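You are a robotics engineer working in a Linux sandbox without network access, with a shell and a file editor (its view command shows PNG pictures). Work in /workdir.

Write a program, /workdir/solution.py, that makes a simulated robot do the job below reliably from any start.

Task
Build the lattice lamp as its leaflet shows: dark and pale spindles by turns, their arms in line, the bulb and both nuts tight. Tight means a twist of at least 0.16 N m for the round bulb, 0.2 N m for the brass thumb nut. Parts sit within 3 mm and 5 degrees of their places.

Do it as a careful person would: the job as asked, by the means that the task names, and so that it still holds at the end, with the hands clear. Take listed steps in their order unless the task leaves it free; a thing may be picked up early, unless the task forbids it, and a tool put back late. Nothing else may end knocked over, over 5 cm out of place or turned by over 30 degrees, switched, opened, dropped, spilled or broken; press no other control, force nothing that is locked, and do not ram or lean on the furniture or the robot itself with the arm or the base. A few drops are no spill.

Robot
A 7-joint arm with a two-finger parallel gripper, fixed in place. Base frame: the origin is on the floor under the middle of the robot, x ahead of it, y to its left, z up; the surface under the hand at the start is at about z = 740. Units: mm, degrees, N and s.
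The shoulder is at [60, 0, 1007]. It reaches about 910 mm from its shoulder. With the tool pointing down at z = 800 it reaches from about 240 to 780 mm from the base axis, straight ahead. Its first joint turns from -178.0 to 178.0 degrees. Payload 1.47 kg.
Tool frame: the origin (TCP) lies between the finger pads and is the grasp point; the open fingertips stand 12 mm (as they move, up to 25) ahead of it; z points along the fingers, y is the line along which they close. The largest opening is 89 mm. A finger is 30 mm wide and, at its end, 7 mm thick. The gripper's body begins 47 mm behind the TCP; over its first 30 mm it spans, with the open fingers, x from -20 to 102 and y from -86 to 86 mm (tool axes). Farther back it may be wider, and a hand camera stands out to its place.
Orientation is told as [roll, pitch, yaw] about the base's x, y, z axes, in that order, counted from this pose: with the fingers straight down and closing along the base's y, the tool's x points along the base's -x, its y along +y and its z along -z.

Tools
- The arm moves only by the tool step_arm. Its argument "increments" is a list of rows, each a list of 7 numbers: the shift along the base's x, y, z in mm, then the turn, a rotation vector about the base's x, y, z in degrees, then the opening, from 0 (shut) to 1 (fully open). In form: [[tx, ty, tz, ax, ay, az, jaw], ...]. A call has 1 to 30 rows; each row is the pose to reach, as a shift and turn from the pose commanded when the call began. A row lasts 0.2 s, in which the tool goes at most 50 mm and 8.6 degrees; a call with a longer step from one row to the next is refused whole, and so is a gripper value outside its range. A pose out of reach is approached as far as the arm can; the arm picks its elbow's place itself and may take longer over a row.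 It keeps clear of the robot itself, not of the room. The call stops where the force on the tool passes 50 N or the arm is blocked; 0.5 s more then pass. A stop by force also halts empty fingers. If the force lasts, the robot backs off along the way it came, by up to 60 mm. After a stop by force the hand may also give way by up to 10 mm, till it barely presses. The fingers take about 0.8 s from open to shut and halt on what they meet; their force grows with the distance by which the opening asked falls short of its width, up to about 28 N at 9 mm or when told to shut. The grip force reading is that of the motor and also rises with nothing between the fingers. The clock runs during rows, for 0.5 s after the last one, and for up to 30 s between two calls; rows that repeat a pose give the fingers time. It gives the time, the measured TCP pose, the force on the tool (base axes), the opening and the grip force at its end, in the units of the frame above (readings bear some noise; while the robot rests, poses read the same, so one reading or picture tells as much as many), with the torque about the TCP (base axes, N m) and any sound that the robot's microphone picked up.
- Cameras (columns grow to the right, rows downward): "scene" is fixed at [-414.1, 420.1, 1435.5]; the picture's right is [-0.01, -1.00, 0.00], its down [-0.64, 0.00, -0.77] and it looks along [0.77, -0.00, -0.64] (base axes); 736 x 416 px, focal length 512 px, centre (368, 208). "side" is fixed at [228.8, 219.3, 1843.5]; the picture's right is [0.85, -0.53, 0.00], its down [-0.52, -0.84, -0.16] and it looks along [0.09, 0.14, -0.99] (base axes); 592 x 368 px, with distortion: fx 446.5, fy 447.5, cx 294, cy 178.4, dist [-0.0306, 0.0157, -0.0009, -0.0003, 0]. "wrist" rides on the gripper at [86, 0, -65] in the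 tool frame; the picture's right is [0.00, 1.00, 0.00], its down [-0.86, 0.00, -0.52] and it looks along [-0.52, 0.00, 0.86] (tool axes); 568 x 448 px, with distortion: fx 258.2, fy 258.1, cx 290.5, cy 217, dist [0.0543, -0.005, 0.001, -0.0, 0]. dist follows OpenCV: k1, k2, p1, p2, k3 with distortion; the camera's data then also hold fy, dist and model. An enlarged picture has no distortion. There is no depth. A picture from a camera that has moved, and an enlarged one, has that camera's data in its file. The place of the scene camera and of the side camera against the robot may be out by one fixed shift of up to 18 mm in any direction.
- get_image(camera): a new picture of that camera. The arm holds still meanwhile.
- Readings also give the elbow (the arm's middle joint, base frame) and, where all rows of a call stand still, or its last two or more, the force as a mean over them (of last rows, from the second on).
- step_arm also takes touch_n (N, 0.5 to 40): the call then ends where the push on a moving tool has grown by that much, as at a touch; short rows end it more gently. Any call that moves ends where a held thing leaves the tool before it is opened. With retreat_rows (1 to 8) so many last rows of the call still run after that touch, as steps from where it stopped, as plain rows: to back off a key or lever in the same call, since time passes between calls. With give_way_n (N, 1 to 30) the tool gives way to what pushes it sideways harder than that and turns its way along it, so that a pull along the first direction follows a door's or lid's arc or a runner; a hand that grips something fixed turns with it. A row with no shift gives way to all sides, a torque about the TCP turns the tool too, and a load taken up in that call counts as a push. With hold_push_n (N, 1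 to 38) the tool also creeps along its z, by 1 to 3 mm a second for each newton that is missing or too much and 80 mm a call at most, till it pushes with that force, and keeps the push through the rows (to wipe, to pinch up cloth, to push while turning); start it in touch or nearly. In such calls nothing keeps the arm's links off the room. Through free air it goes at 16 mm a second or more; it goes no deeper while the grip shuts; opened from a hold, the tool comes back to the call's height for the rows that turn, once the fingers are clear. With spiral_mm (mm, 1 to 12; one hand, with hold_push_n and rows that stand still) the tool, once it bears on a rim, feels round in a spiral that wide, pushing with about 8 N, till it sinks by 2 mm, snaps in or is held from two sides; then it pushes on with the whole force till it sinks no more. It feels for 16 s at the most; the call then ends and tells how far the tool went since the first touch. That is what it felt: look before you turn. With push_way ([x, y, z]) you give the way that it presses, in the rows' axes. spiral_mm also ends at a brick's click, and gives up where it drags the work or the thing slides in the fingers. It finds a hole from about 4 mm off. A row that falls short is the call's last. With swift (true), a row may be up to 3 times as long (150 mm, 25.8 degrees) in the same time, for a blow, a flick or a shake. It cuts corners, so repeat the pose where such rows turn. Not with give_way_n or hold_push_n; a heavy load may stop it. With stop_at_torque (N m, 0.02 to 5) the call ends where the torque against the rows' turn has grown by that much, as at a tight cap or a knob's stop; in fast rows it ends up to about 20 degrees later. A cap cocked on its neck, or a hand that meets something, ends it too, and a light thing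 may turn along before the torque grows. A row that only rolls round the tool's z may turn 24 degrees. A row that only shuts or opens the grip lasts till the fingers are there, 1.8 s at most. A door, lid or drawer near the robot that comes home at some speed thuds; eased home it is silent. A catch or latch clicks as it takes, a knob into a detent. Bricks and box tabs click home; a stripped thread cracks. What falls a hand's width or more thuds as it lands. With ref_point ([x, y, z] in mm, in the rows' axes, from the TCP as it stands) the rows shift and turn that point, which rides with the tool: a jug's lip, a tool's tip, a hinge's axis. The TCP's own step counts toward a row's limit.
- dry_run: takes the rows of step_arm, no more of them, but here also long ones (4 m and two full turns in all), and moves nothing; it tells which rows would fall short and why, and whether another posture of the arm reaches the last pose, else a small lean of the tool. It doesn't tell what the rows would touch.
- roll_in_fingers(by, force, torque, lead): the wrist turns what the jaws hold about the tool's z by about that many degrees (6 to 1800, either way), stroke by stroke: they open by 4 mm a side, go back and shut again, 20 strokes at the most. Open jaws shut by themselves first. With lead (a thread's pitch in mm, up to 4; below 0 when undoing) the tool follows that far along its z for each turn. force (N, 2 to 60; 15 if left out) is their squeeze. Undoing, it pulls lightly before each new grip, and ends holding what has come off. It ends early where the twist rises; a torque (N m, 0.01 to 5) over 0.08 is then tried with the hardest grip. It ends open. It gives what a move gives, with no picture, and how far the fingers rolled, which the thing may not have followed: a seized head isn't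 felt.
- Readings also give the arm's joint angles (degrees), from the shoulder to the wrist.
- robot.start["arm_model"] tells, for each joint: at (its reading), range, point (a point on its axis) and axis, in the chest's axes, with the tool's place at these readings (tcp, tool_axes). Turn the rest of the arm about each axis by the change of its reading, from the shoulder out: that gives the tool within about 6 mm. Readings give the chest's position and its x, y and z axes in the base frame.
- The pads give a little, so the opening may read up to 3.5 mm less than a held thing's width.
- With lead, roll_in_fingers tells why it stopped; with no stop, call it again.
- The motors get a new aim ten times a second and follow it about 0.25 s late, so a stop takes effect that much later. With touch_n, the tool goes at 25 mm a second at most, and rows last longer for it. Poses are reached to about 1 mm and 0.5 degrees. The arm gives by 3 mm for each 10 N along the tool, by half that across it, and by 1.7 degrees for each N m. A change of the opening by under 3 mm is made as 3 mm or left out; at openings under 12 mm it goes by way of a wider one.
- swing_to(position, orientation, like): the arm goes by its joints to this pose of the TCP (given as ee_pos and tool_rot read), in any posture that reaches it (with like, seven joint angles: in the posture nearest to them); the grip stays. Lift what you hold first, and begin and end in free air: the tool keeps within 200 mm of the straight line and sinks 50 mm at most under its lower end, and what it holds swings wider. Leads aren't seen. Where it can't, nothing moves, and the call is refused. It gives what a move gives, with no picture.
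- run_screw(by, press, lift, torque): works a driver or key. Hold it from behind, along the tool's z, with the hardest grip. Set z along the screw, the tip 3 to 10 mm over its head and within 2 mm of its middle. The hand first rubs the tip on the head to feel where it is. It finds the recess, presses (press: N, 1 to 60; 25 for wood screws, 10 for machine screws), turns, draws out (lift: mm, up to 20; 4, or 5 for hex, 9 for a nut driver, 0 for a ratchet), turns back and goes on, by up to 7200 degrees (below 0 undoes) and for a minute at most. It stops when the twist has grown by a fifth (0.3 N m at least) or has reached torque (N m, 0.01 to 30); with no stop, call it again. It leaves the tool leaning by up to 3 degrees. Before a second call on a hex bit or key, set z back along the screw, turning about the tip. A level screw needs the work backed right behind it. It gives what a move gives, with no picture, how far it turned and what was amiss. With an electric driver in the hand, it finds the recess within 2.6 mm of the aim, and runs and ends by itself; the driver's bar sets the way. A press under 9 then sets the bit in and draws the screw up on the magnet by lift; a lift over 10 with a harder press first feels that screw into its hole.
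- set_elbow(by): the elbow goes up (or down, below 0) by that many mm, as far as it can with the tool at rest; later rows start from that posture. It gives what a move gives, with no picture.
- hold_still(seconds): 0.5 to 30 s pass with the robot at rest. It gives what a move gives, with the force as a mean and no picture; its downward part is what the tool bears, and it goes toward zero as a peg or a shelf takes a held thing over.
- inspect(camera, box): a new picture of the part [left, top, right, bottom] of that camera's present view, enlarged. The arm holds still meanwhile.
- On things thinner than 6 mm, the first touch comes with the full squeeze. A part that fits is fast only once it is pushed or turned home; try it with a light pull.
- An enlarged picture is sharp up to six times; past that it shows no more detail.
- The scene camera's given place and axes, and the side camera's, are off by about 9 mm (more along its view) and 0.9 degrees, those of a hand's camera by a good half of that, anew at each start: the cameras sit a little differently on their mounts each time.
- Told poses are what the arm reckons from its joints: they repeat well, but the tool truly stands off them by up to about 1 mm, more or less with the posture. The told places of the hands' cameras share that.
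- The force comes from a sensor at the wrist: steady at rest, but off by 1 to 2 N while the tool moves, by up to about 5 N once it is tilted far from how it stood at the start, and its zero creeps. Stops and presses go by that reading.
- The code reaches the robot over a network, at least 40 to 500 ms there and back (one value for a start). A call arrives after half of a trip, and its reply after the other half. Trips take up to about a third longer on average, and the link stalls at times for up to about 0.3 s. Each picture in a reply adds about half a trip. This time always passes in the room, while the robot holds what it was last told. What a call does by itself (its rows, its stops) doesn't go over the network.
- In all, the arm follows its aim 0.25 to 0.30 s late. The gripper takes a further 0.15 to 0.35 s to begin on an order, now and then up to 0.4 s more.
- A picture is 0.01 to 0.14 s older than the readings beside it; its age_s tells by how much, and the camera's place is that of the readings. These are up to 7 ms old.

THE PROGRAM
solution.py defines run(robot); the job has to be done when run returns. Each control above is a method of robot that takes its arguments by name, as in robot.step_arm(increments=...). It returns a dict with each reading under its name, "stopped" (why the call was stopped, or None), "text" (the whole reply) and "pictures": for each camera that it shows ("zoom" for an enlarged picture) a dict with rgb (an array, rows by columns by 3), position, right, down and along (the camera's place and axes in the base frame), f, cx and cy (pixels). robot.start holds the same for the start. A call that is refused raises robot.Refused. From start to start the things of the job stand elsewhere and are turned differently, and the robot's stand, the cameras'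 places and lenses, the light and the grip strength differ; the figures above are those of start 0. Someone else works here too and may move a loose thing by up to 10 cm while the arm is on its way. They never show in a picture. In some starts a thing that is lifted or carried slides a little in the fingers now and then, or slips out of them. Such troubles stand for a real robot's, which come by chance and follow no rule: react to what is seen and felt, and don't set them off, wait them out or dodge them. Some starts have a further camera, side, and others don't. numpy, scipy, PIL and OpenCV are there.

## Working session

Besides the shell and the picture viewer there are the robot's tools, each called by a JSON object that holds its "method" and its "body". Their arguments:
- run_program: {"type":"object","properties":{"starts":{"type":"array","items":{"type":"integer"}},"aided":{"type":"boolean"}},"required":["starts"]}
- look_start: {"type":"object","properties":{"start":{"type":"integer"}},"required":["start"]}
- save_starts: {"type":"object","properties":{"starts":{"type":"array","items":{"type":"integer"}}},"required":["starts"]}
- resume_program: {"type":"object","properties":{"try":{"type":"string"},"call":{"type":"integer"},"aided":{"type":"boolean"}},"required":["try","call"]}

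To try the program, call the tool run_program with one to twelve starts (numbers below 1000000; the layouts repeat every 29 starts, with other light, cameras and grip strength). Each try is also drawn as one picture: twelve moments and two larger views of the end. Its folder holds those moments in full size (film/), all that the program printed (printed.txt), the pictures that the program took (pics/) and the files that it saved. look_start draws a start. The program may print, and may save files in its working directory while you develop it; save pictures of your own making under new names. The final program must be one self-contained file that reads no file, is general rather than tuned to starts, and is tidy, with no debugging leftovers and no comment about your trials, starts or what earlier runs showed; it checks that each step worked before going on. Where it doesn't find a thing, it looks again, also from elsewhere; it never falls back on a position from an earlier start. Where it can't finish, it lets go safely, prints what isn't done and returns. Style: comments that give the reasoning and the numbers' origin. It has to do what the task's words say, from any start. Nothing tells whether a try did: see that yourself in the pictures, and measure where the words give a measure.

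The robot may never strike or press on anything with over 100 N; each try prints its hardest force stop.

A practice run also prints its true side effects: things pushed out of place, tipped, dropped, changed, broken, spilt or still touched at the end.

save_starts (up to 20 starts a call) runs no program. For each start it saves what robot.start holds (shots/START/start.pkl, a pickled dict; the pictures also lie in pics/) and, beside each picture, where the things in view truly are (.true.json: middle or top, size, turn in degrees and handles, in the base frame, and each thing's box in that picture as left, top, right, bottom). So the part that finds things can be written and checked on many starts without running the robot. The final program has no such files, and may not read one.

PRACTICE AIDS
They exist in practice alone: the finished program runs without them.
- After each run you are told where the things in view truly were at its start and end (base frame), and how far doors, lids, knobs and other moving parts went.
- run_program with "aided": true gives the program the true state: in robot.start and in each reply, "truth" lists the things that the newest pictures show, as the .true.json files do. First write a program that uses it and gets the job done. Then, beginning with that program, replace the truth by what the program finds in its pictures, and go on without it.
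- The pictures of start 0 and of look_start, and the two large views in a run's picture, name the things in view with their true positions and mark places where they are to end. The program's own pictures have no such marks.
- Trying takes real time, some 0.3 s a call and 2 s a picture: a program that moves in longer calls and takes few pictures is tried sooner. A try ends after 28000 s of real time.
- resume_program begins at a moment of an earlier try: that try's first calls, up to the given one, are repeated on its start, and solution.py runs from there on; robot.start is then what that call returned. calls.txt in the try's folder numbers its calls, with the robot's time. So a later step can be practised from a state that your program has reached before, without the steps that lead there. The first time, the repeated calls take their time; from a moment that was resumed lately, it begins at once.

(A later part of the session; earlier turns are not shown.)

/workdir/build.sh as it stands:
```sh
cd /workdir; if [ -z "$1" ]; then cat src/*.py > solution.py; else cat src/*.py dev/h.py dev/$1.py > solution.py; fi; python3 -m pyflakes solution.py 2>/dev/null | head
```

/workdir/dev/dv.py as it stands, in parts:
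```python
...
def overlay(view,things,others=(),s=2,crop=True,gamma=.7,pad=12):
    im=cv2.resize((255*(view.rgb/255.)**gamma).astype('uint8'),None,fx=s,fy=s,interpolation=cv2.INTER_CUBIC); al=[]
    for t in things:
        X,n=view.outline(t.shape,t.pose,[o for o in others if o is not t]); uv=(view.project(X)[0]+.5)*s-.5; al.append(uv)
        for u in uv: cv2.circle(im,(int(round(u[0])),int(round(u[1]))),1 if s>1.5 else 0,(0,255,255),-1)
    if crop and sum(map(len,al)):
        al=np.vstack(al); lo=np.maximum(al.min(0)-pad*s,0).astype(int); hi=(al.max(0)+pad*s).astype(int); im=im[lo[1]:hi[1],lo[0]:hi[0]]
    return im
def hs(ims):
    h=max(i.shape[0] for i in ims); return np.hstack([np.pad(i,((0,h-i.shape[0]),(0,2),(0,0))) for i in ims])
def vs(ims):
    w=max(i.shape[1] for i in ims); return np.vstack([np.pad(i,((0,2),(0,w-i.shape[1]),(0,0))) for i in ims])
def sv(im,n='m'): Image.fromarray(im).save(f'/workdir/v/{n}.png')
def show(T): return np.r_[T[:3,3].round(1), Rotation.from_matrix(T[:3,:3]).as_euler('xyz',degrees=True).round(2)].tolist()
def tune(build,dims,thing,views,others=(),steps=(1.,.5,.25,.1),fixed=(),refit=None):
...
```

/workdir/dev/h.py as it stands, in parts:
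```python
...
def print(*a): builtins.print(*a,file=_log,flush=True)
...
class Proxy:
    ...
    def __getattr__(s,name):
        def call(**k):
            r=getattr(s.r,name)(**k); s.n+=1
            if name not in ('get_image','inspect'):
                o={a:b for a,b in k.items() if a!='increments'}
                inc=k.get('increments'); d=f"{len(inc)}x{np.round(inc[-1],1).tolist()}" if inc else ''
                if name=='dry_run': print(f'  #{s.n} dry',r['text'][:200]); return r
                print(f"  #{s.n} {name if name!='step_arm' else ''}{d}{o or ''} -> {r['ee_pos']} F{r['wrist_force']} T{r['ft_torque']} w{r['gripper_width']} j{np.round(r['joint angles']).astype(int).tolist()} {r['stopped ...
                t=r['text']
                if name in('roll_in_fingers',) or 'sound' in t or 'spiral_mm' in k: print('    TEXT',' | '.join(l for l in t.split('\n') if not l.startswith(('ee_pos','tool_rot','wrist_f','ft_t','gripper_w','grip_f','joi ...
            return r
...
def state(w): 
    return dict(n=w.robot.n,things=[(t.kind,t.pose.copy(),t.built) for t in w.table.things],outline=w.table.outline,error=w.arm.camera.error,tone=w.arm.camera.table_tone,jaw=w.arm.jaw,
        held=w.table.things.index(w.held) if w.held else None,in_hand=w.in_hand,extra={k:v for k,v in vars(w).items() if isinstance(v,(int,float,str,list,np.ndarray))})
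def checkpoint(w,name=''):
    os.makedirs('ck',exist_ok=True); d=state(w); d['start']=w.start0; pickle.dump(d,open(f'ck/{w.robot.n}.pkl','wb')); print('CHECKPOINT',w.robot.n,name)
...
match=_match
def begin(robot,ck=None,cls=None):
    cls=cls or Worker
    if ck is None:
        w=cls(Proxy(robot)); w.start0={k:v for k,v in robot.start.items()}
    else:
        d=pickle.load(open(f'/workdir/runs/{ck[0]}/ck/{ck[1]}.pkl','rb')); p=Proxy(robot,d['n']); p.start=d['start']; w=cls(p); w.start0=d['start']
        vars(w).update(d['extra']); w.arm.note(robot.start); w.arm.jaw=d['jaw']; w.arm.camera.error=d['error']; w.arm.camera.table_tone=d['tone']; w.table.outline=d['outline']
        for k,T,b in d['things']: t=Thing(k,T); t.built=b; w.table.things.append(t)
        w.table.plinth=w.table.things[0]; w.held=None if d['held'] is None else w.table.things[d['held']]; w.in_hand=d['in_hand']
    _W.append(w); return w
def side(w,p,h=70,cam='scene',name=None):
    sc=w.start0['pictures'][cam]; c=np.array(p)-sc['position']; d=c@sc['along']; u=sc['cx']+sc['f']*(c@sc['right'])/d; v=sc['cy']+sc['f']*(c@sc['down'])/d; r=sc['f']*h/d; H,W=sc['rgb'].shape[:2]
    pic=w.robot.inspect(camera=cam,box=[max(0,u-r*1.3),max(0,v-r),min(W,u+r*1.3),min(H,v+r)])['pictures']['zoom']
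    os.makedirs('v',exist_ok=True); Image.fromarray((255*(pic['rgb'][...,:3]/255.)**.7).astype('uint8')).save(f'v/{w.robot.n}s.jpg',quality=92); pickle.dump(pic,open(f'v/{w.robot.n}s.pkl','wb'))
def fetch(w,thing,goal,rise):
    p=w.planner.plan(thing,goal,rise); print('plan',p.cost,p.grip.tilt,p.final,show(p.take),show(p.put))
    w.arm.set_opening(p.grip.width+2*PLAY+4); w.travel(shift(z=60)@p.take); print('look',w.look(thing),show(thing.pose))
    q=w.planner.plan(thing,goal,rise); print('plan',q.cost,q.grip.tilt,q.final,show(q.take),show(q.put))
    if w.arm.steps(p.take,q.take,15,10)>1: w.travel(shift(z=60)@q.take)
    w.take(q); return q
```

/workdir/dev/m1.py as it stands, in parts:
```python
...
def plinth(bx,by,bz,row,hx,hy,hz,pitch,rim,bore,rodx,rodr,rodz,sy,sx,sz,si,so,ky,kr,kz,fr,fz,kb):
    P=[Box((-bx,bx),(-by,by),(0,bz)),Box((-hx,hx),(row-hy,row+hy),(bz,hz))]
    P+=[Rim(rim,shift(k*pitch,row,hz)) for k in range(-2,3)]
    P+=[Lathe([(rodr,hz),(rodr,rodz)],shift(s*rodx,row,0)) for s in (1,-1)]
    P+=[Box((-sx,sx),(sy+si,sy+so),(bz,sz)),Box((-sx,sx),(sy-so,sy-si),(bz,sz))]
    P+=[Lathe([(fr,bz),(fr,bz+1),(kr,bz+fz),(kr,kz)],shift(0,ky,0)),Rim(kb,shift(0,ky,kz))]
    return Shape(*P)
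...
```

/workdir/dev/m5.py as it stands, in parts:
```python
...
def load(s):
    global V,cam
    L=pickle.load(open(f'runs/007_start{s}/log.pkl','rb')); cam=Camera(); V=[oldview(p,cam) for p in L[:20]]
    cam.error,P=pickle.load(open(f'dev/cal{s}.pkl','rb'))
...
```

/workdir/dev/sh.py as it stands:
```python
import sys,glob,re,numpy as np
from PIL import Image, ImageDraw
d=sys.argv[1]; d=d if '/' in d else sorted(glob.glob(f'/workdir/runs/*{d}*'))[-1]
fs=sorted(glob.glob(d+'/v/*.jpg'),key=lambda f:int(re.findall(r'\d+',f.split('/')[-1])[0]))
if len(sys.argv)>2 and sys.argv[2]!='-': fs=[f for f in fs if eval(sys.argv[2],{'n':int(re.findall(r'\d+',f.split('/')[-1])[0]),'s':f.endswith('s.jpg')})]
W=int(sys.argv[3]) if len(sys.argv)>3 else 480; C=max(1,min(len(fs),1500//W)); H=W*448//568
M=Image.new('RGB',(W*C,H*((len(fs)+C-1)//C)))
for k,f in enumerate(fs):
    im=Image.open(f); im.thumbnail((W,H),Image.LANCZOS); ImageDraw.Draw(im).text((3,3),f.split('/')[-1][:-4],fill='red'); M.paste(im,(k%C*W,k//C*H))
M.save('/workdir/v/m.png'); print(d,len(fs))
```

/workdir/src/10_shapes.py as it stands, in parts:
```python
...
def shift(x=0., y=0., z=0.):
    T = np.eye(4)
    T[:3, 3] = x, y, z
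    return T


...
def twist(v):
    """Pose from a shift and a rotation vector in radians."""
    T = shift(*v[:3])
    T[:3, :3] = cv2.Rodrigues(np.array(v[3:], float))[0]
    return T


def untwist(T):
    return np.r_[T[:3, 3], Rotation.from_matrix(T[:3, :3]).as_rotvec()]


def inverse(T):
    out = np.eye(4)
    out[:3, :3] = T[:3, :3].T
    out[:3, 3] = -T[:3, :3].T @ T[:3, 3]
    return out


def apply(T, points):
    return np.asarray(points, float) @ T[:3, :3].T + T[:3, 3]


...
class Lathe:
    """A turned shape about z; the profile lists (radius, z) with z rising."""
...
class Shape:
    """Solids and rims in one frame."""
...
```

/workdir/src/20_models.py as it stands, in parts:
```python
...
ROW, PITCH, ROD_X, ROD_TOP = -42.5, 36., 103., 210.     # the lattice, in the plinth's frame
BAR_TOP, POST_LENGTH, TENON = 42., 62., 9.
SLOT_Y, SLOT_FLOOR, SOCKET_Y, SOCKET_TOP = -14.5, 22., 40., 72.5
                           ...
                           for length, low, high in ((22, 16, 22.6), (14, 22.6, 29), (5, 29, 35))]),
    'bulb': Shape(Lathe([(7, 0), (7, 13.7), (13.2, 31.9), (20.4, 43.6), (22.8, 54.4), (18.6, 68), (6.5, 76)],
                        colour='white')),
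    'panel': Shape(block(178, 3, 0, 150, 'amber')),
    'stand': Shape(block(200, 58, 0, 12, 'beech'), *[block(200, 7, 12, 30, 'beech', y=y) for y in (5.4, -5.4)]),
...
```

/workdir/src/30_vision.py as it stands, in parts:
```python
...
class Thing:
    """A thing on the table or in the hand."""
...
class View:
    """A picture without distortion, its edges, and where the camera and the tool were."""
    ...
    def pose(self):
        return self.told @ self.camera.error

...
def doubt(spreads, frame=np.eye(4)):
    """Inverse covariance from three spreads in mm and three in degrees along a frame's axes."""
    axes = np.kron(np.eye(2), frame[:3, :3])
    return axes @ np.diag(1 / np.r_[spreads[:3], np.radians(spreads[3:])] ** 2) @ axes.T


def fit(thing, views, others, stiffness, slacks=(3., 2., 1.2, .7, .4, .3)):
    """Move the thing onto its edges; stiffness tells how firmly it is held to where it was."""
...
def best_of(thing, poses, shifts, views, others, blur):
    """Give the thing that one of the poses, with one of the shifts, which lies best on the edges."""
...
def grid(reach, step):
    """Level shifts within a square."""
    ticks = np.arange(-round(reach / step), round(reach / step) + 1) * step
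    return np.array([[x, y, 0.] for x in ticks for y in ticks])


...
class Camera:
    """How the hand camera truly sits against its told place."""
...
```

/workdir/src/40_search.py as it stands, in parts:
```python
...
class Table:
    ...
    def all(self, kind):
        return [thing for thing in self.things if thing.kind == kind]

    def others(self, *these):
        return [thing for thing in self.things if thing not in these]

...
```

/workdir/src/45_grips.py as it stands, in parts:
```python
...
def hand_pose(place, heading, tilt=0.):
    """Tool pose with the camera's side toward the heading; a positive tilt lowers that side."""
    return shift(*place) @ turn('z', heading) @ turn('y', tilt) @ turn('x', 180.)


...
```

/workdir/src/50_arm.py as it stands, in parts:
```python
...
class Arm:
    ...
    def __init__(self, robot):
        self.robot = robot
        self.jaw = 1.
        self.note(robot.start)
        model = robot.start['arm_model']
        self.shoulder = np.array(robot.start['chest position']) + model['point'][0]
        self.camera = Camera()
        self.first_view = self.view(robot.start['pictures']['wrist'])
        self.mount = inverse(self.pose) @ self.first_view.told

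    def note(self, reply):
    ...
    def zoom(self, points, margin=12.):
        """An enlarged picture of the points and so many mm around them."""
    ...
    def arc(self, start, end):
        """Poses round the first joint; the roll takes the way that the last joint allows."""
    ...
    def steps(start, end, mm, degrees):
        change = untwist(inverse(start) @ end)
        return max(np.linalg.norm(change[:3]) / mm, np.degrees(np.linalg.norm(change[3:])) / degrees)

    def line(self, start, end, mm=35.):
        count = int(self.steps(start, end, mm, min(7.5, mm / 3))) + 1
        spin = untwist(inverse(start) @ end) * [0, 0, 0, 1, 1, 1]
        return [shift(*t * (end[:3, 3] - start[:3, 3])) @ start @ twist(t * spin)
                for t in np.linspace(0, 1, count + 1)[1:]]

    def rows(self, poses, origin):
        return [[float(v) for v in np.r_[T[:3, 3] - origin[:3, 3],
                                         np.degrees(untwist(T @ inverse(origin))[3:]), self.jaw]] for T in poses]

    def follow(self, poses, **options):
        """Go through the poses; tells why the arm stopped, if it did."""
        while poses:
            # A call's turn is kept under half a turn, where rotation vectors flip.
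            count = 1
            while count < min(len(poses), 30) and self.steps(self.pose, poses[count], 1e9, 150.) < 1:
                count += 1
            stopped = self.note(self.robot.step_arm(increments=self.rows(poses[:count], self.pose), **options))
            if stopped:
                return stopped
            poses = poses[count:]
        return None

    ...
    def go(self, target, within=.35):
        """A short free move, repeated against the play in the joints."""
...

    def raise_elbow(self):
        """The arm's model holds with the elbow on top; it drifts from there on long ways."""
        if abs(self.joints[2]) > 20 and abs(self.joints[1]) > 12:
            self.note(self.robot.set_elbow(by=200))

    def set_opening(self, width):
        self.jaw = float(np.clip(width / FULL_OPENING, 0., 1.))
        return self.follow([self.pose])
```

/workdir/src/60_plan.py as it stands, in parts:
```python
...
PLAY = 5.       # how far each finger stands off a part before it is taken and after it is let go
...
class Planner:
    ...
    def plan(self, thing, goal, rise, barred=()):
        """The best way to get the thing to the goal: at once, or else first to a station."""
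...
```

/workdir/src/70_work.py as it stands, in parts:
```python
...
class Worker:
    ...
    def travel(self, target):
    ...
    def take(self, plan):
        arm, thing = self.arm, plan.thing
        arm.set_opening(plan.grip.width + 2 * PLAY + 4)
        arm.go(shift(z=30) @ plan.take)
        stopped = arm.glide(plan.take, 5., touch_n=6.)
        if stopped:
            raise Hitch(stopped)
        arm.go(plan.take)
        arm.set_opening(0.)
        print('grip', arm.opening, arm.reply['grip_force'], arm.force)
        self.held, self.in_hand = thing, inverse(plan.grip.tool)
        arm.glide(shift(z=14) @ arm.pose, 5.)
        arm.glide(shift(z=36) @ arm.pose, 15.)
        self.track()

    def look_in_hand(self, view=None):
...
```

View /workdir/v/m.png

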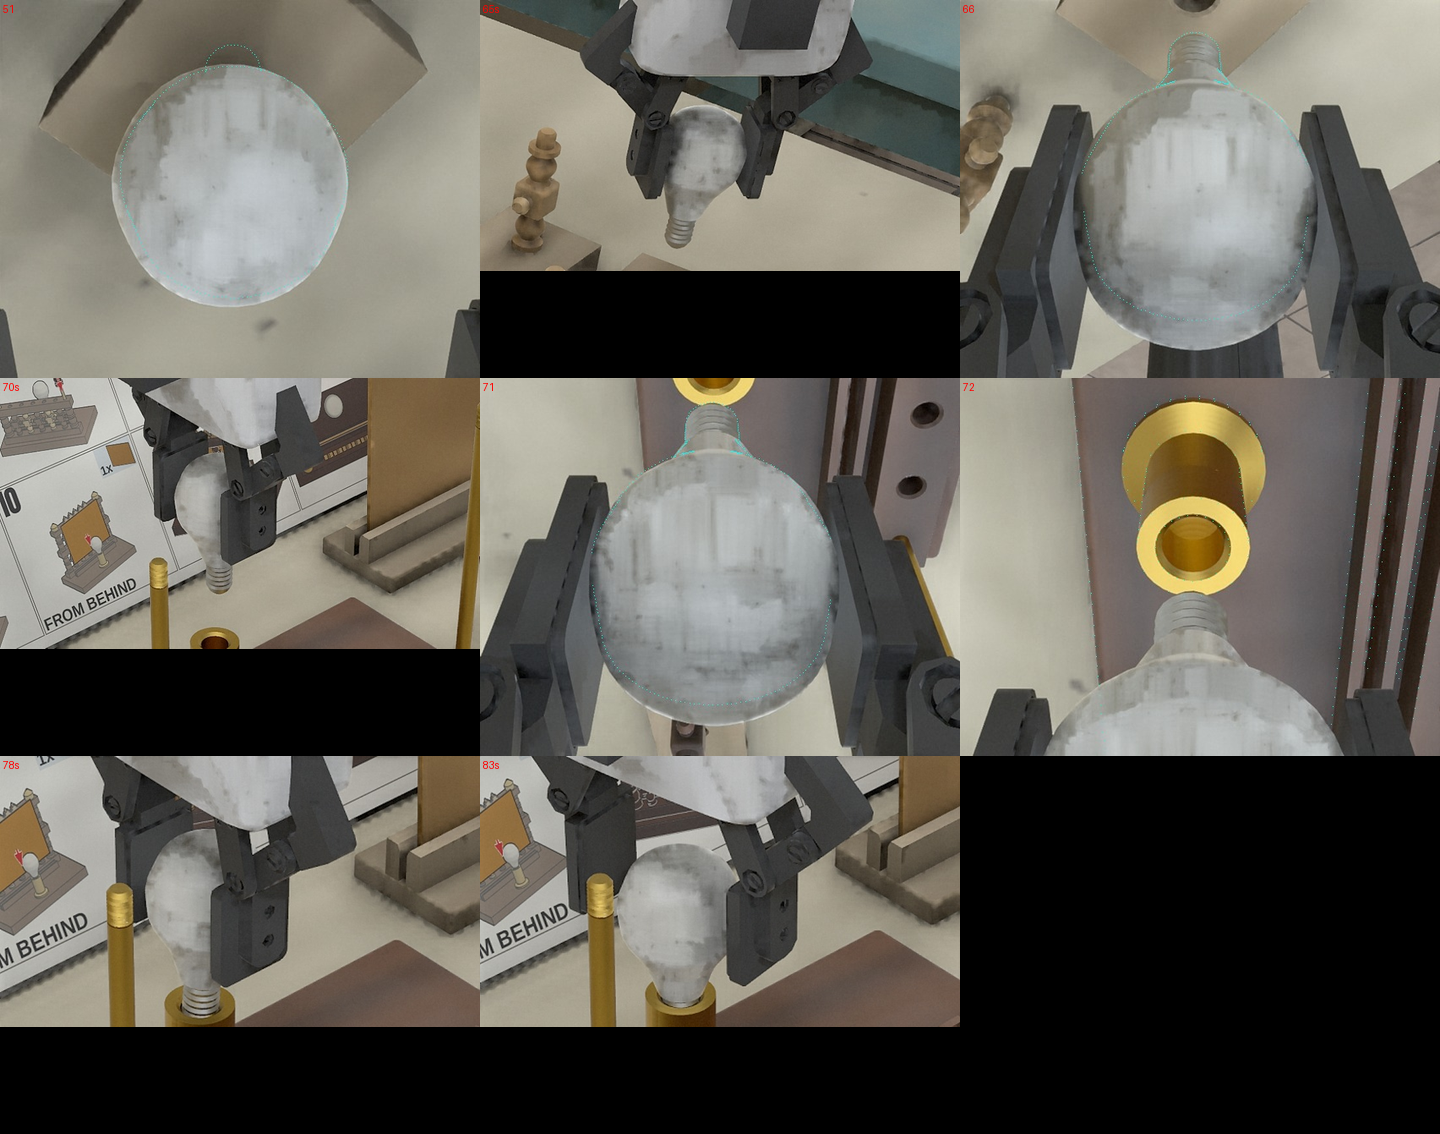

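```bash
cd /workdir; cat >> dev/dv.py <<'E'
def loadview(run,n,cam=None):
    d=pickle.load(open(sorted(glob.glob(f'/workdir/runs/*{run}'))[-1]+f'/v/{n}.pkl','rb'))
    if cam is None: cam=Camera(); cam.error=d['error']; cam.table_tone=d['tone']
    v=View(d['pic'],d['tool'],d['opening'],cam); v.d=d
    v.things=[Thing(k,T) for k,T,b in d['things']]; v.held=None if d['held'] is None else v.things[d['held']]
    return v
def loadside(run,n):
    p=pickle.load(open(sorted(glob.glob(f'/workdir/runs/*{run}'))[-1]+f'/v/{n}s.pkl','rb')); return View(p,shift(0,0,5000),50,Camera())
E
cat > dev/m9.py <<'E'
exec(open('/workdir/dev/dv.py').read())
V=[loadview('010_start0',n) for n in (51,66,71,72)]
S=[loadside('010_start0',n) for n in (65,70)]
def build(rc,r0,z0,Lc,rn,r1,z1,R,zc,r2,z2,top):
    return Shape(Lathe([(r0,0),(rc,z0),(rc,Lc),(rn,Lc+.3),(r1,z1),(r2,z2)]+[(R*np.cos(a),zc+(top if a>0 else R)*np.sin(a)) for a in np.radians([-25,-8,8,25,45,65,80])]))
dims=dict(rc=7,r0=5,z0=2,Lc=15,rn=8,r1=11,z1=27,R=22.6,zc=57,r2=17,z2=40,top=22.6)
G=inverse(shift(650.2,18.7,746))@shift(650,18.7,806.5)@hand_pose((0,0,0),0)
# express every view in the frame of the bulb as it was gripped
T0=shift(649.8,18.7,806.5)@hand_pose((0,0,0),0)
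for v in V[1:]:
    M=T0@inverse(v.tool); v.told=M@v.told; v.tool=T0
b=Thing('bulb',shift(650.2,18.7,746),build(**dims))
for k,n in enumerate((66,71)):
    M=T0@inverse(loadview('010_start0',n).tool); S[k].told=M@S[k].told
def refit(sl):
    fit(b,V,(),doubt([2,2,2,.05,.05,.05]),(max(sl,.5),)*2)
    for s in S:
        c=Thing('bulb',b.pose.copy(),b.shape); fit(c,[s],(),doubt([5,5,5,.1,.1,.1],s.pose)+doubt([99,99,.5,9,9,9],s.pose),(2,1,sl,sl)); s.told=b.pose@inverse(c.pose)@s.told
for s in S:
    c=Thing('bulb',b.pose.copy(),b.shape); best_of(c,[c.pose],grid(30,1.5)@s.pose[:3,:3].T,[s],(),1.5); s.told=b.pose@inverse(c.pose)@s.told
refit(2);refit(1)
print(tune(build,dims,b,V+S,steps=(2,1,.5,.25),refit=refit),show(b.pose))
ims=[overlay(v,[b],s=1.2 if v in V else 3,pad=10) for v in V[:3]+S]
sv(vs([hs(ims[:3]),hs(ims[3:])]))
E
python3 dev/m9.py
```

```text
{'rc': 6.875, 'r0': 4.875, 'z0': 3.25, 'Lc': 11.625, 'rn': 6.5, 'r1': 12.0, 'z1': 30.25, 'R': 22.35, 'zc': 56.0, 'r2': 19.0, 'z2': 40.0, 'top': 22.6} [652.3, 18.7, 745.0, 0.1, 0.22, 0.0]
```

View /workdir/v/m.png

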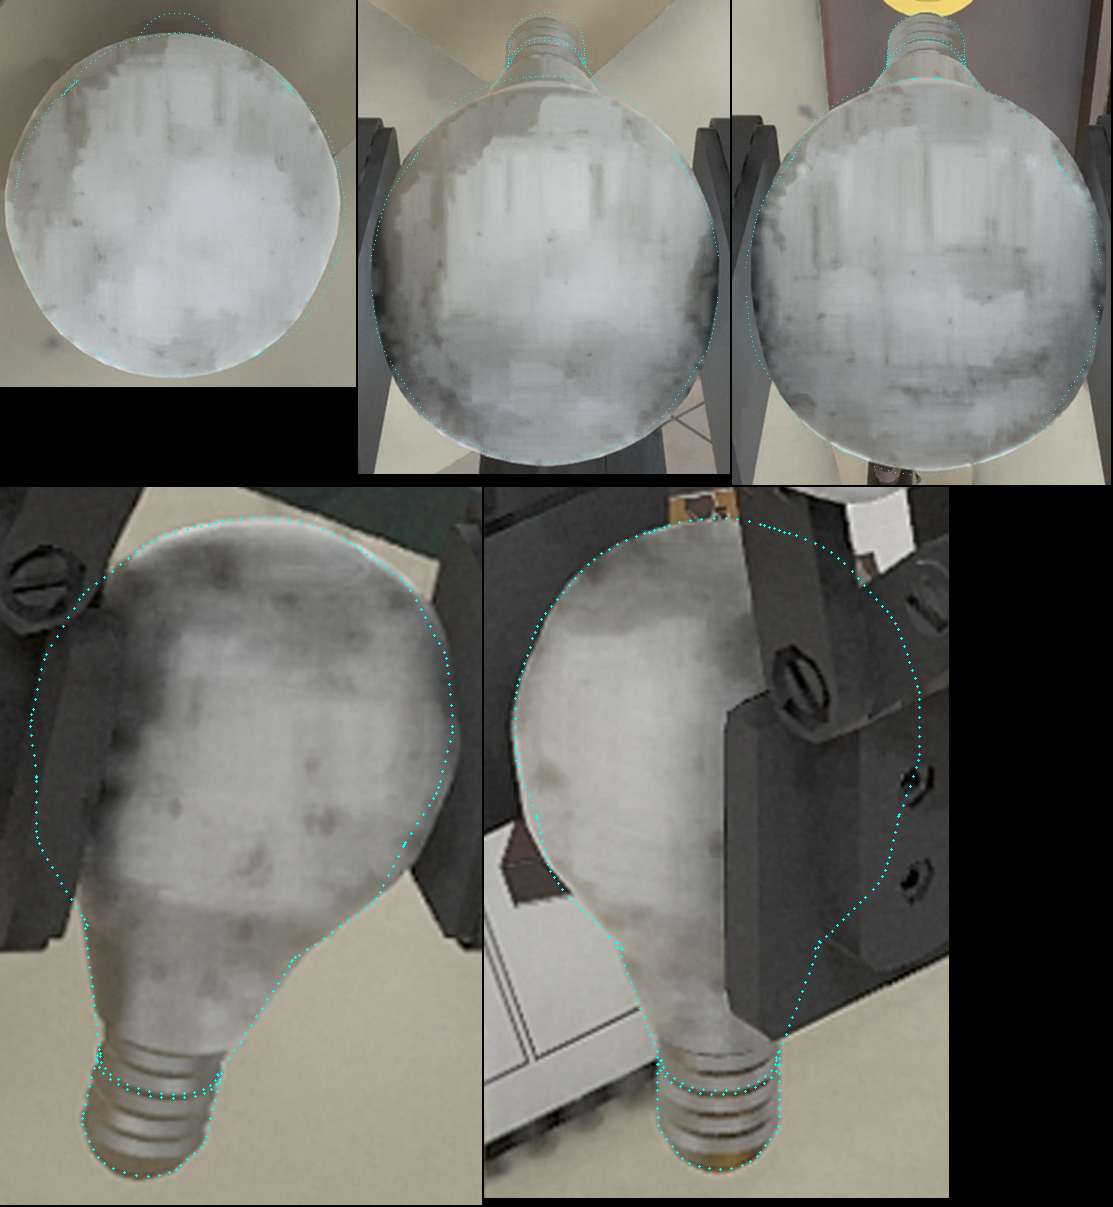

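```bash
cd /workdir; python3 - <<'E'
p='/workdir/src/20_models.py'; s=open(p).read()
a=s.index("    'bulb': Shape("); b=s.index("    'panel':")
s=s[:a]+"""    'bulb': Shape(Lathe([(4.9, 0), (6.9, 2.5), (7, 15.5), (12, 30), (18, 40)]
                        + [(22.4 * np.cos(a), 55.6 + 22.4 * np.sin(a)) for a in np.radians([-25, -8, 8, 25, 45, 65, 80])],
                        colour='white')),
"""+s[b:]
open(p,'w').write(s)
E
cat > dev/x3.py <<'E'
def run(robot):
    w=begin(robot,('009_start0',47)); a=w.arm; r=robot
    a.follow(a.arc(a.pose,hand_pose((640,0,1000),40)))
    def st(rows,**k):
        p=a.pose.copy(); a.note(r.step_arm(increments=[list(x)+[0,0,0,.5] for x in rows],**k)); return a.pose[:3,3]-p[:3,3]
    c=np.zeros(3); p0=a.pose[:3,3].copy()
    def mv(d,n=1):
        nonlocal c
        c=c+d; st([np.array(d)*(k+1)/n for k in range(n)]); return a.pose[:3,3]-p0-c
    for ax in (1,0):
        e=np.eye(3)[ax]
        print('fwd',np.round([mv(e*.3)[ax] for k in range(10)],1)); print('back',np.round([mv(-e*.3)[ax] for k in range(10)],1))
        print('3',np.round([mv(e*d)[ax] for d in (3,-3,3,-3,3,3,-3,-3,10,-10,10,-10)],1))
    print('down',np.round([mv(np.array([0,0,-5.]),5) for k in range(6)],1).T); print('up',np.round([mv(np.array([0,0,5.]),5) for k in range(6)],1).T)
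    print('ud',np.round([mv(np.array([0,0,d]),4) for d in (-20,20,-20,20,-20,20)],1).T)
    for k in range(3): a.note(r.hold_still(seconds=1)); print(a.pose[:3,3]-p0-c)
E
bash build.sh x3
```

```text
(no output)
```

{"method": "resume_program", "body": {"try": "runs/009_start0", "call": 47}}

```text
start 0: the program ran to its end; ended at 194 s after 86 calls; force stops 0; side effects: none; picture: runs/011_start0/film.png
truly, at the start (base frame, mm): weighted lamp plinth middle [444.0, 391.0, 845.0], turned -49.0 degrees; dark spindle middle [317.0, 771.0, 780.0], turned 69.0 degrees; dark spindle middle [260.0, 681.0, 791.0], turned -45.0 degrees; dark spindle middle [363.0, 713.0, 780.0], turned -96.0 degrees; dark spindle middle [327.0, 613.0, 791.0], turned -45.0 degrees; dark spindle middle [398.0, 639.0, 780.0], turned 14.0 degrees; pale spindle middle [576.0, 216.0, 791.0], turned -45.0 degrees; pale spindle middle [610.0, 182.0, 791.0], turned -45.0 degrees; pale spindle middle [666.0, 206.0, 780.0], turned -49.0 degrees; pale spindle middle [592.0, 100.0, 780.0], turned 140.0 degrees; pale spindle middle [711.0, 81.0, 791.0], turned -45.0 degrees; bored post middle [144.0, 359.0, 771.0], turned -154.0 degrees; bored post middle [129.0, 692.0, 751.0], turned -34.0 degrees; bored post middle [441.0, 607.0, 771.0], turned 114.0 degrees; bored post middle [220.0, 797.0, 771.0], turned 28.0 degrees; middle rail middle [102.0, 536.0, 750.0], turned 136.0 degrees
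truly, at the end (base frame, mm): weighted lamp plinth middle [444.0, 391.0, 845.0], turned -49.0 degrees; dark spindle middle [317.0, 771.0, 780.0], turned 69.0 degrees; dark spindle middle [260.0, 681.0, 791.0], turned -45.0 degrees; dark spindle middle [363.0, 713.0, 780.0], turned -96.0 degrees; dark spindle middle [327.0, 613.0, 791.0], turned -45.0 degrees; dark spindle middle [398.0, 639.0, 780.0], turned 14.0 degrees; pale spindle middle [576.0, 216.0, 791.0], turned -45.0 degrees; pale spindle middle [610.0, 182.0, 791.0], turned -45.0 degrees; pale spindle middle [666.0, 206.0, 780.0], turned -49.0 degrees; pale spindle middle [592.0, 100.0, 780.0], turned 140.0 degrees; pale spindle middle [711.0, 81.0, 791.0], turned -45.0 degrees; bored post middle [144.0, 359.0, 771.0], turned -154.0 degrees; bored post middle [129.0, 692.0, 751.0], turned -34.0 degrees; bored post middle [441.0, 607.0, 771.0], turned 114.0 degrees; bored post middle [220.0, 797.0, 771.0], turned 28.0 degrees; middle rail middle [102.0, 536.0, 750.0], turned 136.0 degrees
```

```bash
cd /workdir; cut -c1-330 runs/011_start0/log.txt
```

```text
  #48 18x[-9.7,4.8,-80.2,8.3,17.3,129.4,0.4] -> [640.5,-0.4,999.8] F[0.5,-0.1,0.2] T[0.03,0.04,0] w40.0 j[-3,21,4,84,-1,75,-39] 
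fwd [-0.5  0.6  0.3 -0.1  0.6  0.2 -0.1  0.7  0.3  0. ]
back [ 0.3  0.6 -0.2  0.2  0.5  0.8  0.1  0.5  0.8 -0.2]
3 [ 0.  -0.1 -0.1  0.7  0.5  0.1  0.4  0.4  0.   0.7 -0.2  0.7]
fwd [-1.   0.  -0.3 -0.6 -0.1 -0.5 -0.8 -0.1 -0.5 -0.8]
back [-0.5 -0.2 -0.8 -0.5 -0.2  0.1 -0.7 -0.4 -0.1 -0.8]
3 [-0.6 -0.2 -0.9 -0.1 -0.3 -0.8 -0.4 -0.7 -0.8 -0.7 -0.5 -0.2]
down [[ 0.  -0.2 -0.2  0.1 -0.5 -0.8]
 [ 0.6  0.3  0.7  0.4  0.4  0.6]
 [ 0.6  0.5  0.1 -0.1  0.7  0.2]]
up [[-0.5 -0.3 -0.5 -0.6 -0.8 -0.5]
 [ 0.6  0.6  0.7  0.5  0.5  0.4]
 [ 0.3  0.5  0.8  0.5  0.7  0.3]]
ud [[-0.5 -0.8 -0.6 -0.6 -0.3 -0.6]
 [ 0.6  0.4  0.4  0.3  0.2  0.4]
 [-0.3  0.6  0.1  0.6 -0.2  0.6]]
[-0.6  0.4  0.4]
[-0.6  0.4  0.4]
[-0.6  0.4  0.3]
```

```bash
cd /workdir; python3 - <<'E'
p='/workdir/src/50_arm.py'; s=open(p).read()
a=s.index('    def follow('); b=s.index('    def raise_elbow')
s=s[:a]+'''    def command(self, control, **arguments):
        """Run one of the controls that choose their own way; tells why it stopped."""
        stopped = self.note(getattr(self.robot, control)(**arguments))
        self.aim = self.pose
        return stopped

    def follow(self, poses, **options):
        """Go through the poses; tells why the arm stopped, if it did."""
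        while poses:
            # A call's turn is kept under half a turn, where rotation vectors flip.
            count = 1
            while count < min(len(poses), 30) and self.steps(self.aim, poses[count], 1e9, 150.) < 1:
                count += 1
            stopped = self.note(self.robot.step_arm(increments=self.rows(poses[:count], self.aim), **options))
            # Rows count from the pose last commanded, which the joints' steps of 0.1 degrees miss by
            # up to 0.5 mm.  So the aim is kept track of, and drawn only gently to the readings.
            miss = untwist(inverse(poses[count - 1]) @ self.pose)
            if stopped or np.linalg.norm(miss[:3]) > 8 or 'hold_push_n' in options:
                self.aim = self.pose
            else:
                self.aim = poses[count - 1] @ twist(.2 * miss * (np.linalg.norm(miss[:3]) < 1.5))
            if stopped:
                return stopped
            poses = poses[count:]
        return None

    def glide(self, target, mm=35., **options):
        return self.follow(self.line(self.aim, target, mm), **options)

'''+s[b:]
s=s.replace("self.note(self.robot.set_elbow(by=200))","self.command('set_elbow', by=200)").replace("return self.follow([self.pose])","return self.follow([self.aim])")
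s=s.replace("        self.note(robot.start)\n","        self.note(robot.start)\n        self.aim = self.pose\n")
open(p,'w').write(s)
p='/workdir/src/70_work.py'; s=open(p).read()
s=s.replace("arm.go(shift(z=30) @ plan.take)","arm.glide(shift(z=45) @ plan.take)").replace("        arm.go(plan.take)\n","").replace("@ arm.pose, 5.)","@ arm.aim, 5.)").replace("@ arm.pose, 15.)","@ arm.aim, 15.)")
s=s.replace("        self.held, self.in_hand = thing, inverse(plan.grip.tool)","""        self.held, self.in_hand = thing, inverse(plan.grip.tool)""")
open(p,'w').write(s)
p='/workdir/dev/h.py'; s=open(p).read()
s=s.replace("jaw=w.arm.jaw,","jaw=w.arm.jaw,aim=w.arm.aim,").replace("w.arm.jaw=d['jaw'];","w.arm.jaw=d['jaw']; w.arm.aim=d.get('aim',w.arm.pose);")
s=s.replace("{r['stopped'] or ''}","{(r['stopped'] or '')[:70]}").replace(" j{np.round(r['joint angles']).astype(int).tolist()}"," {'j'+str(np.round(r['joint angles']).astype(int).tolist()) if len(k.get('increments',()))>8 else ''}")
s+='''
def insert(w,p,entry,name,over=1.5):
    a,tb,t=w.arm,w.table,w.held; place=inverse(tb.plinth.pose)@p.goal
    w.travel(shift(z=entry+18)@p.put)
    v=a.zoom(np.vstack([apply(t.pose,t.shape.skin),apply(p.goal,[0,0,entry])]),12); w.look_in_hand(v)
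    old=tb.plinth.pose; fit(tb.plinth,[v],tb.others(tb.plinth),doubt([1,1,.3,.05,.05,.2])); print('plinth',match(tb.plinth,[v],tb.others(tb.plinth)),show(inverse(old)@tb.plinth.pose))
    goal=tb.plinth.pose@place; put=goal@inverse(w.in_hand)
    a.glide(shift(z=entry+4)@put,10.); s=a.glide(shift(z=max(entry-6,-over))@put,1.,touch_n=4.); print('ENTRY',name,a.pose[2,3]-put[2,3]-entry,a.force)
    if s and a.pose[2,3]-put[2,3]>3:
        side(w,apply(goal,[0,0,entry]),40); checkpoint(w,'stuck')
        a.follow([a.aim]*2,hold_push_n=6.,spiral_mm=4.,push_way=[0,0,-1]); print('AFTER',a.pose[:3,3]-put[:3,3]-[0,0,entry]); put=shift(*(a.pose[:2,3]-put[:2,3]))@put; s=None
    if not s and a.pose[2,3]-put[2,3]>6: s=a.glide(shift(z=5)@put,4.,touch_n=6.)
    if not s: s=a.glide(shift(z=-over)@put,1.,touch_n=4.)
    print('SEAT',name,a.pose[:3,3]-put[:3,3],a.force); t.pose=goal; return goal
def release(w,p,goal):
    a,t=w.arm,w.held
    a.set_opening(p.grip.width+2*PLAY); w.held=None; t.pose=goal; t.built=p.final
    a.glide(shift(z=15)@a.aim,5.); a.glide(shift(z=45)@a.aim,15.); side(w,t.centre,60)
    v=a.zoom(apply(t.pose,t.shape.skin),10); c=Thing(t.kind,goal.copy()); fit(c,[v],w.table.others(t),doubt([2,2,.5,1,1,5])); print('CHECK',match(c,[v],w.table.others(t)),show(inverse(goal)@c.pose))
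def best(w,kind,goal,rise): return min((w.planner.plan(t,goal,rise) for t in w.table.all(kind) if not t.built),key=lambda p:p.cost).thing
'''
open(p,'w').write(s)
E
cat > dev/x4.py <<'E'
def run(robot):
    w=begin(robot,('010_start0',83)); a=w.arm; tb=w.table; a.jaw=.72
    b=w.held; w.held=None; b.pose=tb.plinth.pose@shift(0,SOCKET_Y,56.5); b.built=True; a.glide(shift(z=60)@a.aim)
    for x in (-ROD_X,ROD_X):
        g=tb.plinth.pose@shift(x,ROW,BAR_TOP); p=fetch(w,best(w,'post',g,180),g,180); release(w,p,insert(w,p,ROD_TOP-BAR_TOP,'post')); checkpoint(w,'post')
    for k in (-2,2,-1,1,0):
        g=tb.plinth.pose@shift(k*PITCH,ROW,BAR_TOP-TENON); p=fetch(w,best(w,('dark','pale')[k%2]+' spindle',g,30),g,30); assert p.final; release(w,p,insert(w,p,TENON,'sp')); checkpoint(w,'sp')
E
bash build.sh x4
```

```text
(no output)
```

{"method": "resume_program", "body": {"try": "runs/010_start0", "call": 83}}

```text
start 0: the program crashed; ended at 498 s after 138 calls; force stops 0; side effects: lat spindle is still touched; picture: runs/012_start0/film.png
truly, at the start (base frame, mm): weighted lamp plinth middle [444.0, 391.0, 845.0], turned -49.0 degrees; dark spindle middle [317.0, 771.0, 780.0], turned 69.0 degrees; dark spindle middle [260.0, 681.0, 791.0], turned -45.0 degrees; dark spindle middle [363.0, 713.0, 780.0], turned -96.0 degrees; dark spindle middle [327.0, 613.0, 791.0], turned -45.0 degrees; dark spindle middle [398.0, 639.0, 780.0], turned 14.0 degrees; pale spindle middle [576.0, 216.0, 791.0], turned -45.0 degrees; pale spindle middle [610.0, 182.0, 791.0], turned -45.0 degrees; pale spindle middle [666.0, 206.0, 780.0], turned -49.0 degrees; pale spindle middle [592.0, 100.0, 780.0], turned 140.0 degrees; pale spindle middle [711.0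, 81.0, 791.0], turned -45.0 degrees; bored post middle [144.0, 359.0, 771.0], turned -154.0 degrees; bored post middle [129.0, 692.0, 751.0], turned -34.0 degrees; bored post middle [441.0, 607.0, 771.0], turned 114.0 degrees; bored post middle [220.0, 797.0, 771.0], turned 28.0 degrees; middle rail middle [102.0, 536.0, 750.0], turned 136.0 degrees
truly, at the end (base frame, mm): weighted lamp plinth middle [444.0, 390.0, 845.0], turned -50.0 degrees; dark spindle middle [317.0, 771.0, 780.0], turned 69.0 degrees; dark spindle middle [400.0, 411.0, 790.0], turned -150.0 degrees; dark spindle middle [363.0, 713.0, 780.0], turned -96.0 degrees; dark spindle middle [462.0, 352.0, 789.0], turned -114.0 degrees; dark spindle middle [398.0, 639.0, 780.0], turned 14.0 degrees; pale spindle middle [575.0, 216.0, 791.0], turned -45.0 degrees; pale spindle middle [381.0, 393.0, 815.0], turned 131.0 degrees; pale spindle middle [666.0, 206.0, 780.0], turned -49.0 degrees; pale spindle middle [592.0, 100.0, 780.0], turned 140.0 degrees; pale spindle middle [711.0, 82.0, 791.0], turned -45.0 degrees; bored post middle [345.0, 441.0, 813.0], turned 149.0 degrees; bored post middle [129.0, 692.0, 751.0], turned -34.0 degrees; bored post middle [479.0, 284.0, 813.0], turned 89.0 degrees; bored post middle [220.0, 797.0, 771.0], turned 28.0 degrees; middle rail middle [102.0, 536.0, 750.0], turned 136.0 degrees
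Traceback (most recent call last):
  File "solution.py", line 1424, in run
    g=tb.plinth.pose@shift(k*PITCH,ROW,BAR_TOP-TENON); p=fetch(w,best(w,('dark','pale')[k%2]+' spindle',g,30),g,30); assert p.final; release(w,p,insert(w,p,TENON,'sp')); checkpoint(w,'sp')
                                                         ~~~~~^^^^^^^^^^^^^^^^^^^^^^^^^^^^^^^^^^^^^^^^^^^^^^^^^^^^^
  File "solution.py", line 1397, in fetch
    w.take(q); return q
    ~~~~~~^^^
  File "solution.py", line 1311, in take
    raise Hitch(stopped)
<run_path>.Hitch: stopped in row 10: the force on the tool changed by as much as was asked; the commanded pose now lies on the row's line, as far along as the tool got
```

```bash
cd /workdir; grep -v '^  #' runs/012_start0/log.txt | cut -c1-330 | sed 's/np.float64//'; python3 dev/sh.py 012_start0 - 300
```

```text
plan 1.8396517201100477 40 True [145.0, 363.5, 790.8, 180.0, 40.0, 75.0] [340.9, 445.8, 832.3, 180.0, 40.0, 115.5]
look 0.6715008231885514 [142.2, 356.8, 740.4, -0.1, 0.0, 0.0]
plan 1.8394997278182967 40 True [136.7, 358.4, 791.2, -179.9, 40.0, 165.1] [340.9, 445.8, 832.3, 180.0, 40.0, 115.5]
grip 22.8 28.1 [ 1.4 -0.4  0.2]
in hand ((0.4490995069156881), 417) [-0.28  0.14 -0.66] [ 0.24 -1.08 -3.24]
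plinth ((0.7743226415221961), 83) [0.4, -0.4, 0.1, 0.0, 0.0, 0.0]
ENTRY post -1.106238480923139 [ 0.5 -0.9 -0.7]
CHECKPOINT 105 stuck
    TEXT mean force: [0.91, -0.72, 1.2] | joints allow a turn about the tool's z of: [260.0, -150.0] | the tool went since the first touch: [1.5, -0.2, -68.6]
AFTER [  2.24  -0.34 -80.31]
SEAT post [-0.2  -0.6  29.99] [ 0.6  0.  -0.2]
CHECK ((0.5667455426443272), 578) [0.5, 0.5, 0.4, -0.0, -1.8, 0.0]
CHECKPOINT 112 post
plan 2.0146706232840557 40 True [442.1, 601.1, 790.8, 180.0, 40.0, -60.0] [474.9, 288.8, 832.3, 180.0, 40.0, 115.6]
look 0.7099265047132542 [439.6, 607.4, 740.1, 0.1, 0.0, 0.1]
plan 2.016103412946071 40 True [442.5, 602.3, 791.0, -180.0, 40.1, -59.9] [474.9, 288.8, 832.3, 180.0, 40.0, 115.6]
grip 22.8 28.4 [ 0.8 -0.3  0.9]
in hand ((0.4751890362174338), 417) [-0.88  0.23  0.52] [ 0.25 -1.13 -3.57]
plinth ((0.7224092631354564), 17) [0.4, -0.3, 0.1, -0.0, -0.0, -0.0]
ENTRY post -6.349962228643562 [ 0.5 -0.1 -0.1]
SEAT post [  0.62  -0.41 135.25] [ 2.2  1.4 -2.1]
CHECK ((0.908508585679799), 153) [-2.3, 0.7, 0.7, 0.2, 1.2, 0.0]
CHECKPOINT 136 post
plan 2.2414560173374185 30 True [263.7, 674.0, 803.9, 180.0, 30.0, -45.9] [368.5, 410.4, 825.6, -180.0, 30.0, -49.4]
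look 0.8324914074078278 [258.4, 680.9, 750.6, 0.0, -0.0, 134.9]
plan 2.2417028665979113 30 True [263.7, 675.6, 803.6, 180.0, 30.0, -45.1] [368.5, 410.4, 825.6, -180.0, 30.0, -49.4]
grip 18.0 27.6 [0.1 0.  0.9]
in hand ((0.4366099117554671), 229) [1.49 0.1  0.32] [ 0.08  0.69 -1.78]
plinth ((0.6993104854046327), 142) [-0.8, 1.1, 0.0, 0.0, 0.0, -0.0]
ENTRY sp 1.510701253276352 [ 0.8 -0.4  1. ]
CHECKPOINT 154 stuck
    TEXT mean force: [1.11, -1.33, 4.57] | joints allow a turn about the tool's z of: [120.0, -310.0] | the tool went since the first touch: [-0.8, -1.0, -6.5] | stopped in row 2: it sank and bears again, or is held from two sides; the commanded pose is now the measured one
AFTER [ 0.95 -1.09 -5.99]
SEAT sp [0.5  0.1  3.01] [0.4 0.  1.4]
CHECK ((0.3883842799891171), 489) [-0.1, 0.8, 0.2, 0.9, 0.5, -3.5]
CHECKPOINT 161 sp
plan 2.4847782973919075 20 True [329.8, 607.9, 805.1, -180.0, 20.0, -45.8] [454.1, 311.9, 826.7, 180.0, 20.0, 130.5]
look 0.8663308093557648 [326.3, 613.3, 750.7, 0.0, -0.0, 134.7]
plan 2.48489955611428 20 True [329.9, 609.6, 804.8, 180.0, 20.0, -45.4] [454.1, 311.9, 826.7, 180.0, 20.0, 130.5]
grip 18.0 28.1 [-0.1 -0.1  0.9]
in hand ((0.46516661837992984), 217) [-0.91 -0.2   0.55] [ 0.04 -0.99  0.8 ]
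plinth ((0.7799599375758712), 152) [2.3, -0.9, 0.1, 0.0, -0.0, -0.0]
ENTRY sp -1.563340846658889 [2.5 0.1 1.1]
CHECKPOINT 180 stuck
    TEXT mean force: [1.7, -0.14, 3.77] | joints allow a turn about the tool's z of: [300.0, -110.0] | the tool went since the first touch: [0.9, -0.2, -6.7] | stopped in row 2: it sank and bears again, or is held from two sides; the commanded pose is now the measured one
AFTER [ 2.02 -0.78 -8.76]
SEAT sp [0.   0.   0.24] [0.4 0.  0.7]
CHECK ((0.8461918395775088), 540) [-0.1, 0.5, -0.1, -0.0, 0.1, 0.9]
CHECKPOINT 187 sp
plan 1.8250001756628247 0 True [608.6, 181.2, 806.0, -180.0, -0.0, 132.6] [388.1, 387.8, 827.8, -180.0, 0.0, -49.5]
look 0.8334189426897857 [608.5, 180.5, 750.7, -0.0, 0.0, 134.9]
plan 1.8250006625397108 0 True [608.5, 180.5, 805.7, 180.0, 0.0, 134.9] [388.1, 387.8, 827.8, -180.0, 0.0, -49.5]
grip 18.0 27.5 [-0.1  0.   0.8]
in hand ((0.7371209012171349), 465) [-0.06  0.62  0.13] [-0.47 -0.02 -0.13]
plinth ((0.6144042340591328), 129) [-1.2, 0.5, -0.0, 0.0, 0.0, 0.0]
ENTRY sp 2.9333564388894047 [0.  0.1 1.2]
CHECKPOINT 206 stuck
    TEXT mean force: [-0.51, -0.67, 5.5] | joints allow a turn about the tool's z of: [80.0, -310.0] | the tool went since the first touch: [-3.8, -3.2, -17.9] | stopped in row 2: it sank and bears again, or is held from two sides; the commanded pose is now the measured one
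AFTER [ -2.23  -2.17 -14.87]
SEAT sp [ 0.   -0.1  -1.67] [0.  0.  0.3]
CHECK ((0.4070347987386736), 541) [-1.7, -0.5, 0.0, -0.1, 1.9, 4.7]
CHECKPOINT 213 sp
plan 1.8250002178008844 0 True [710.0, 79.1, 805.9, -180.0, 0.0, 46.0] [434.5, 334.3, 827.7, 180.0, -0.0, 130.5]
look 0.7941282139930438 [709.6, 79.7, 750.6, 0.0, 0.1, 45.8]
plan 1.8250021773838723 0 True [709.7, 79.8, 805.6, -180.0, 0.1, 45.8] [434.5, 334.3, 827.7, 180.0, -0.0, 130.5]
/workdir/runs/012_start0 25
```

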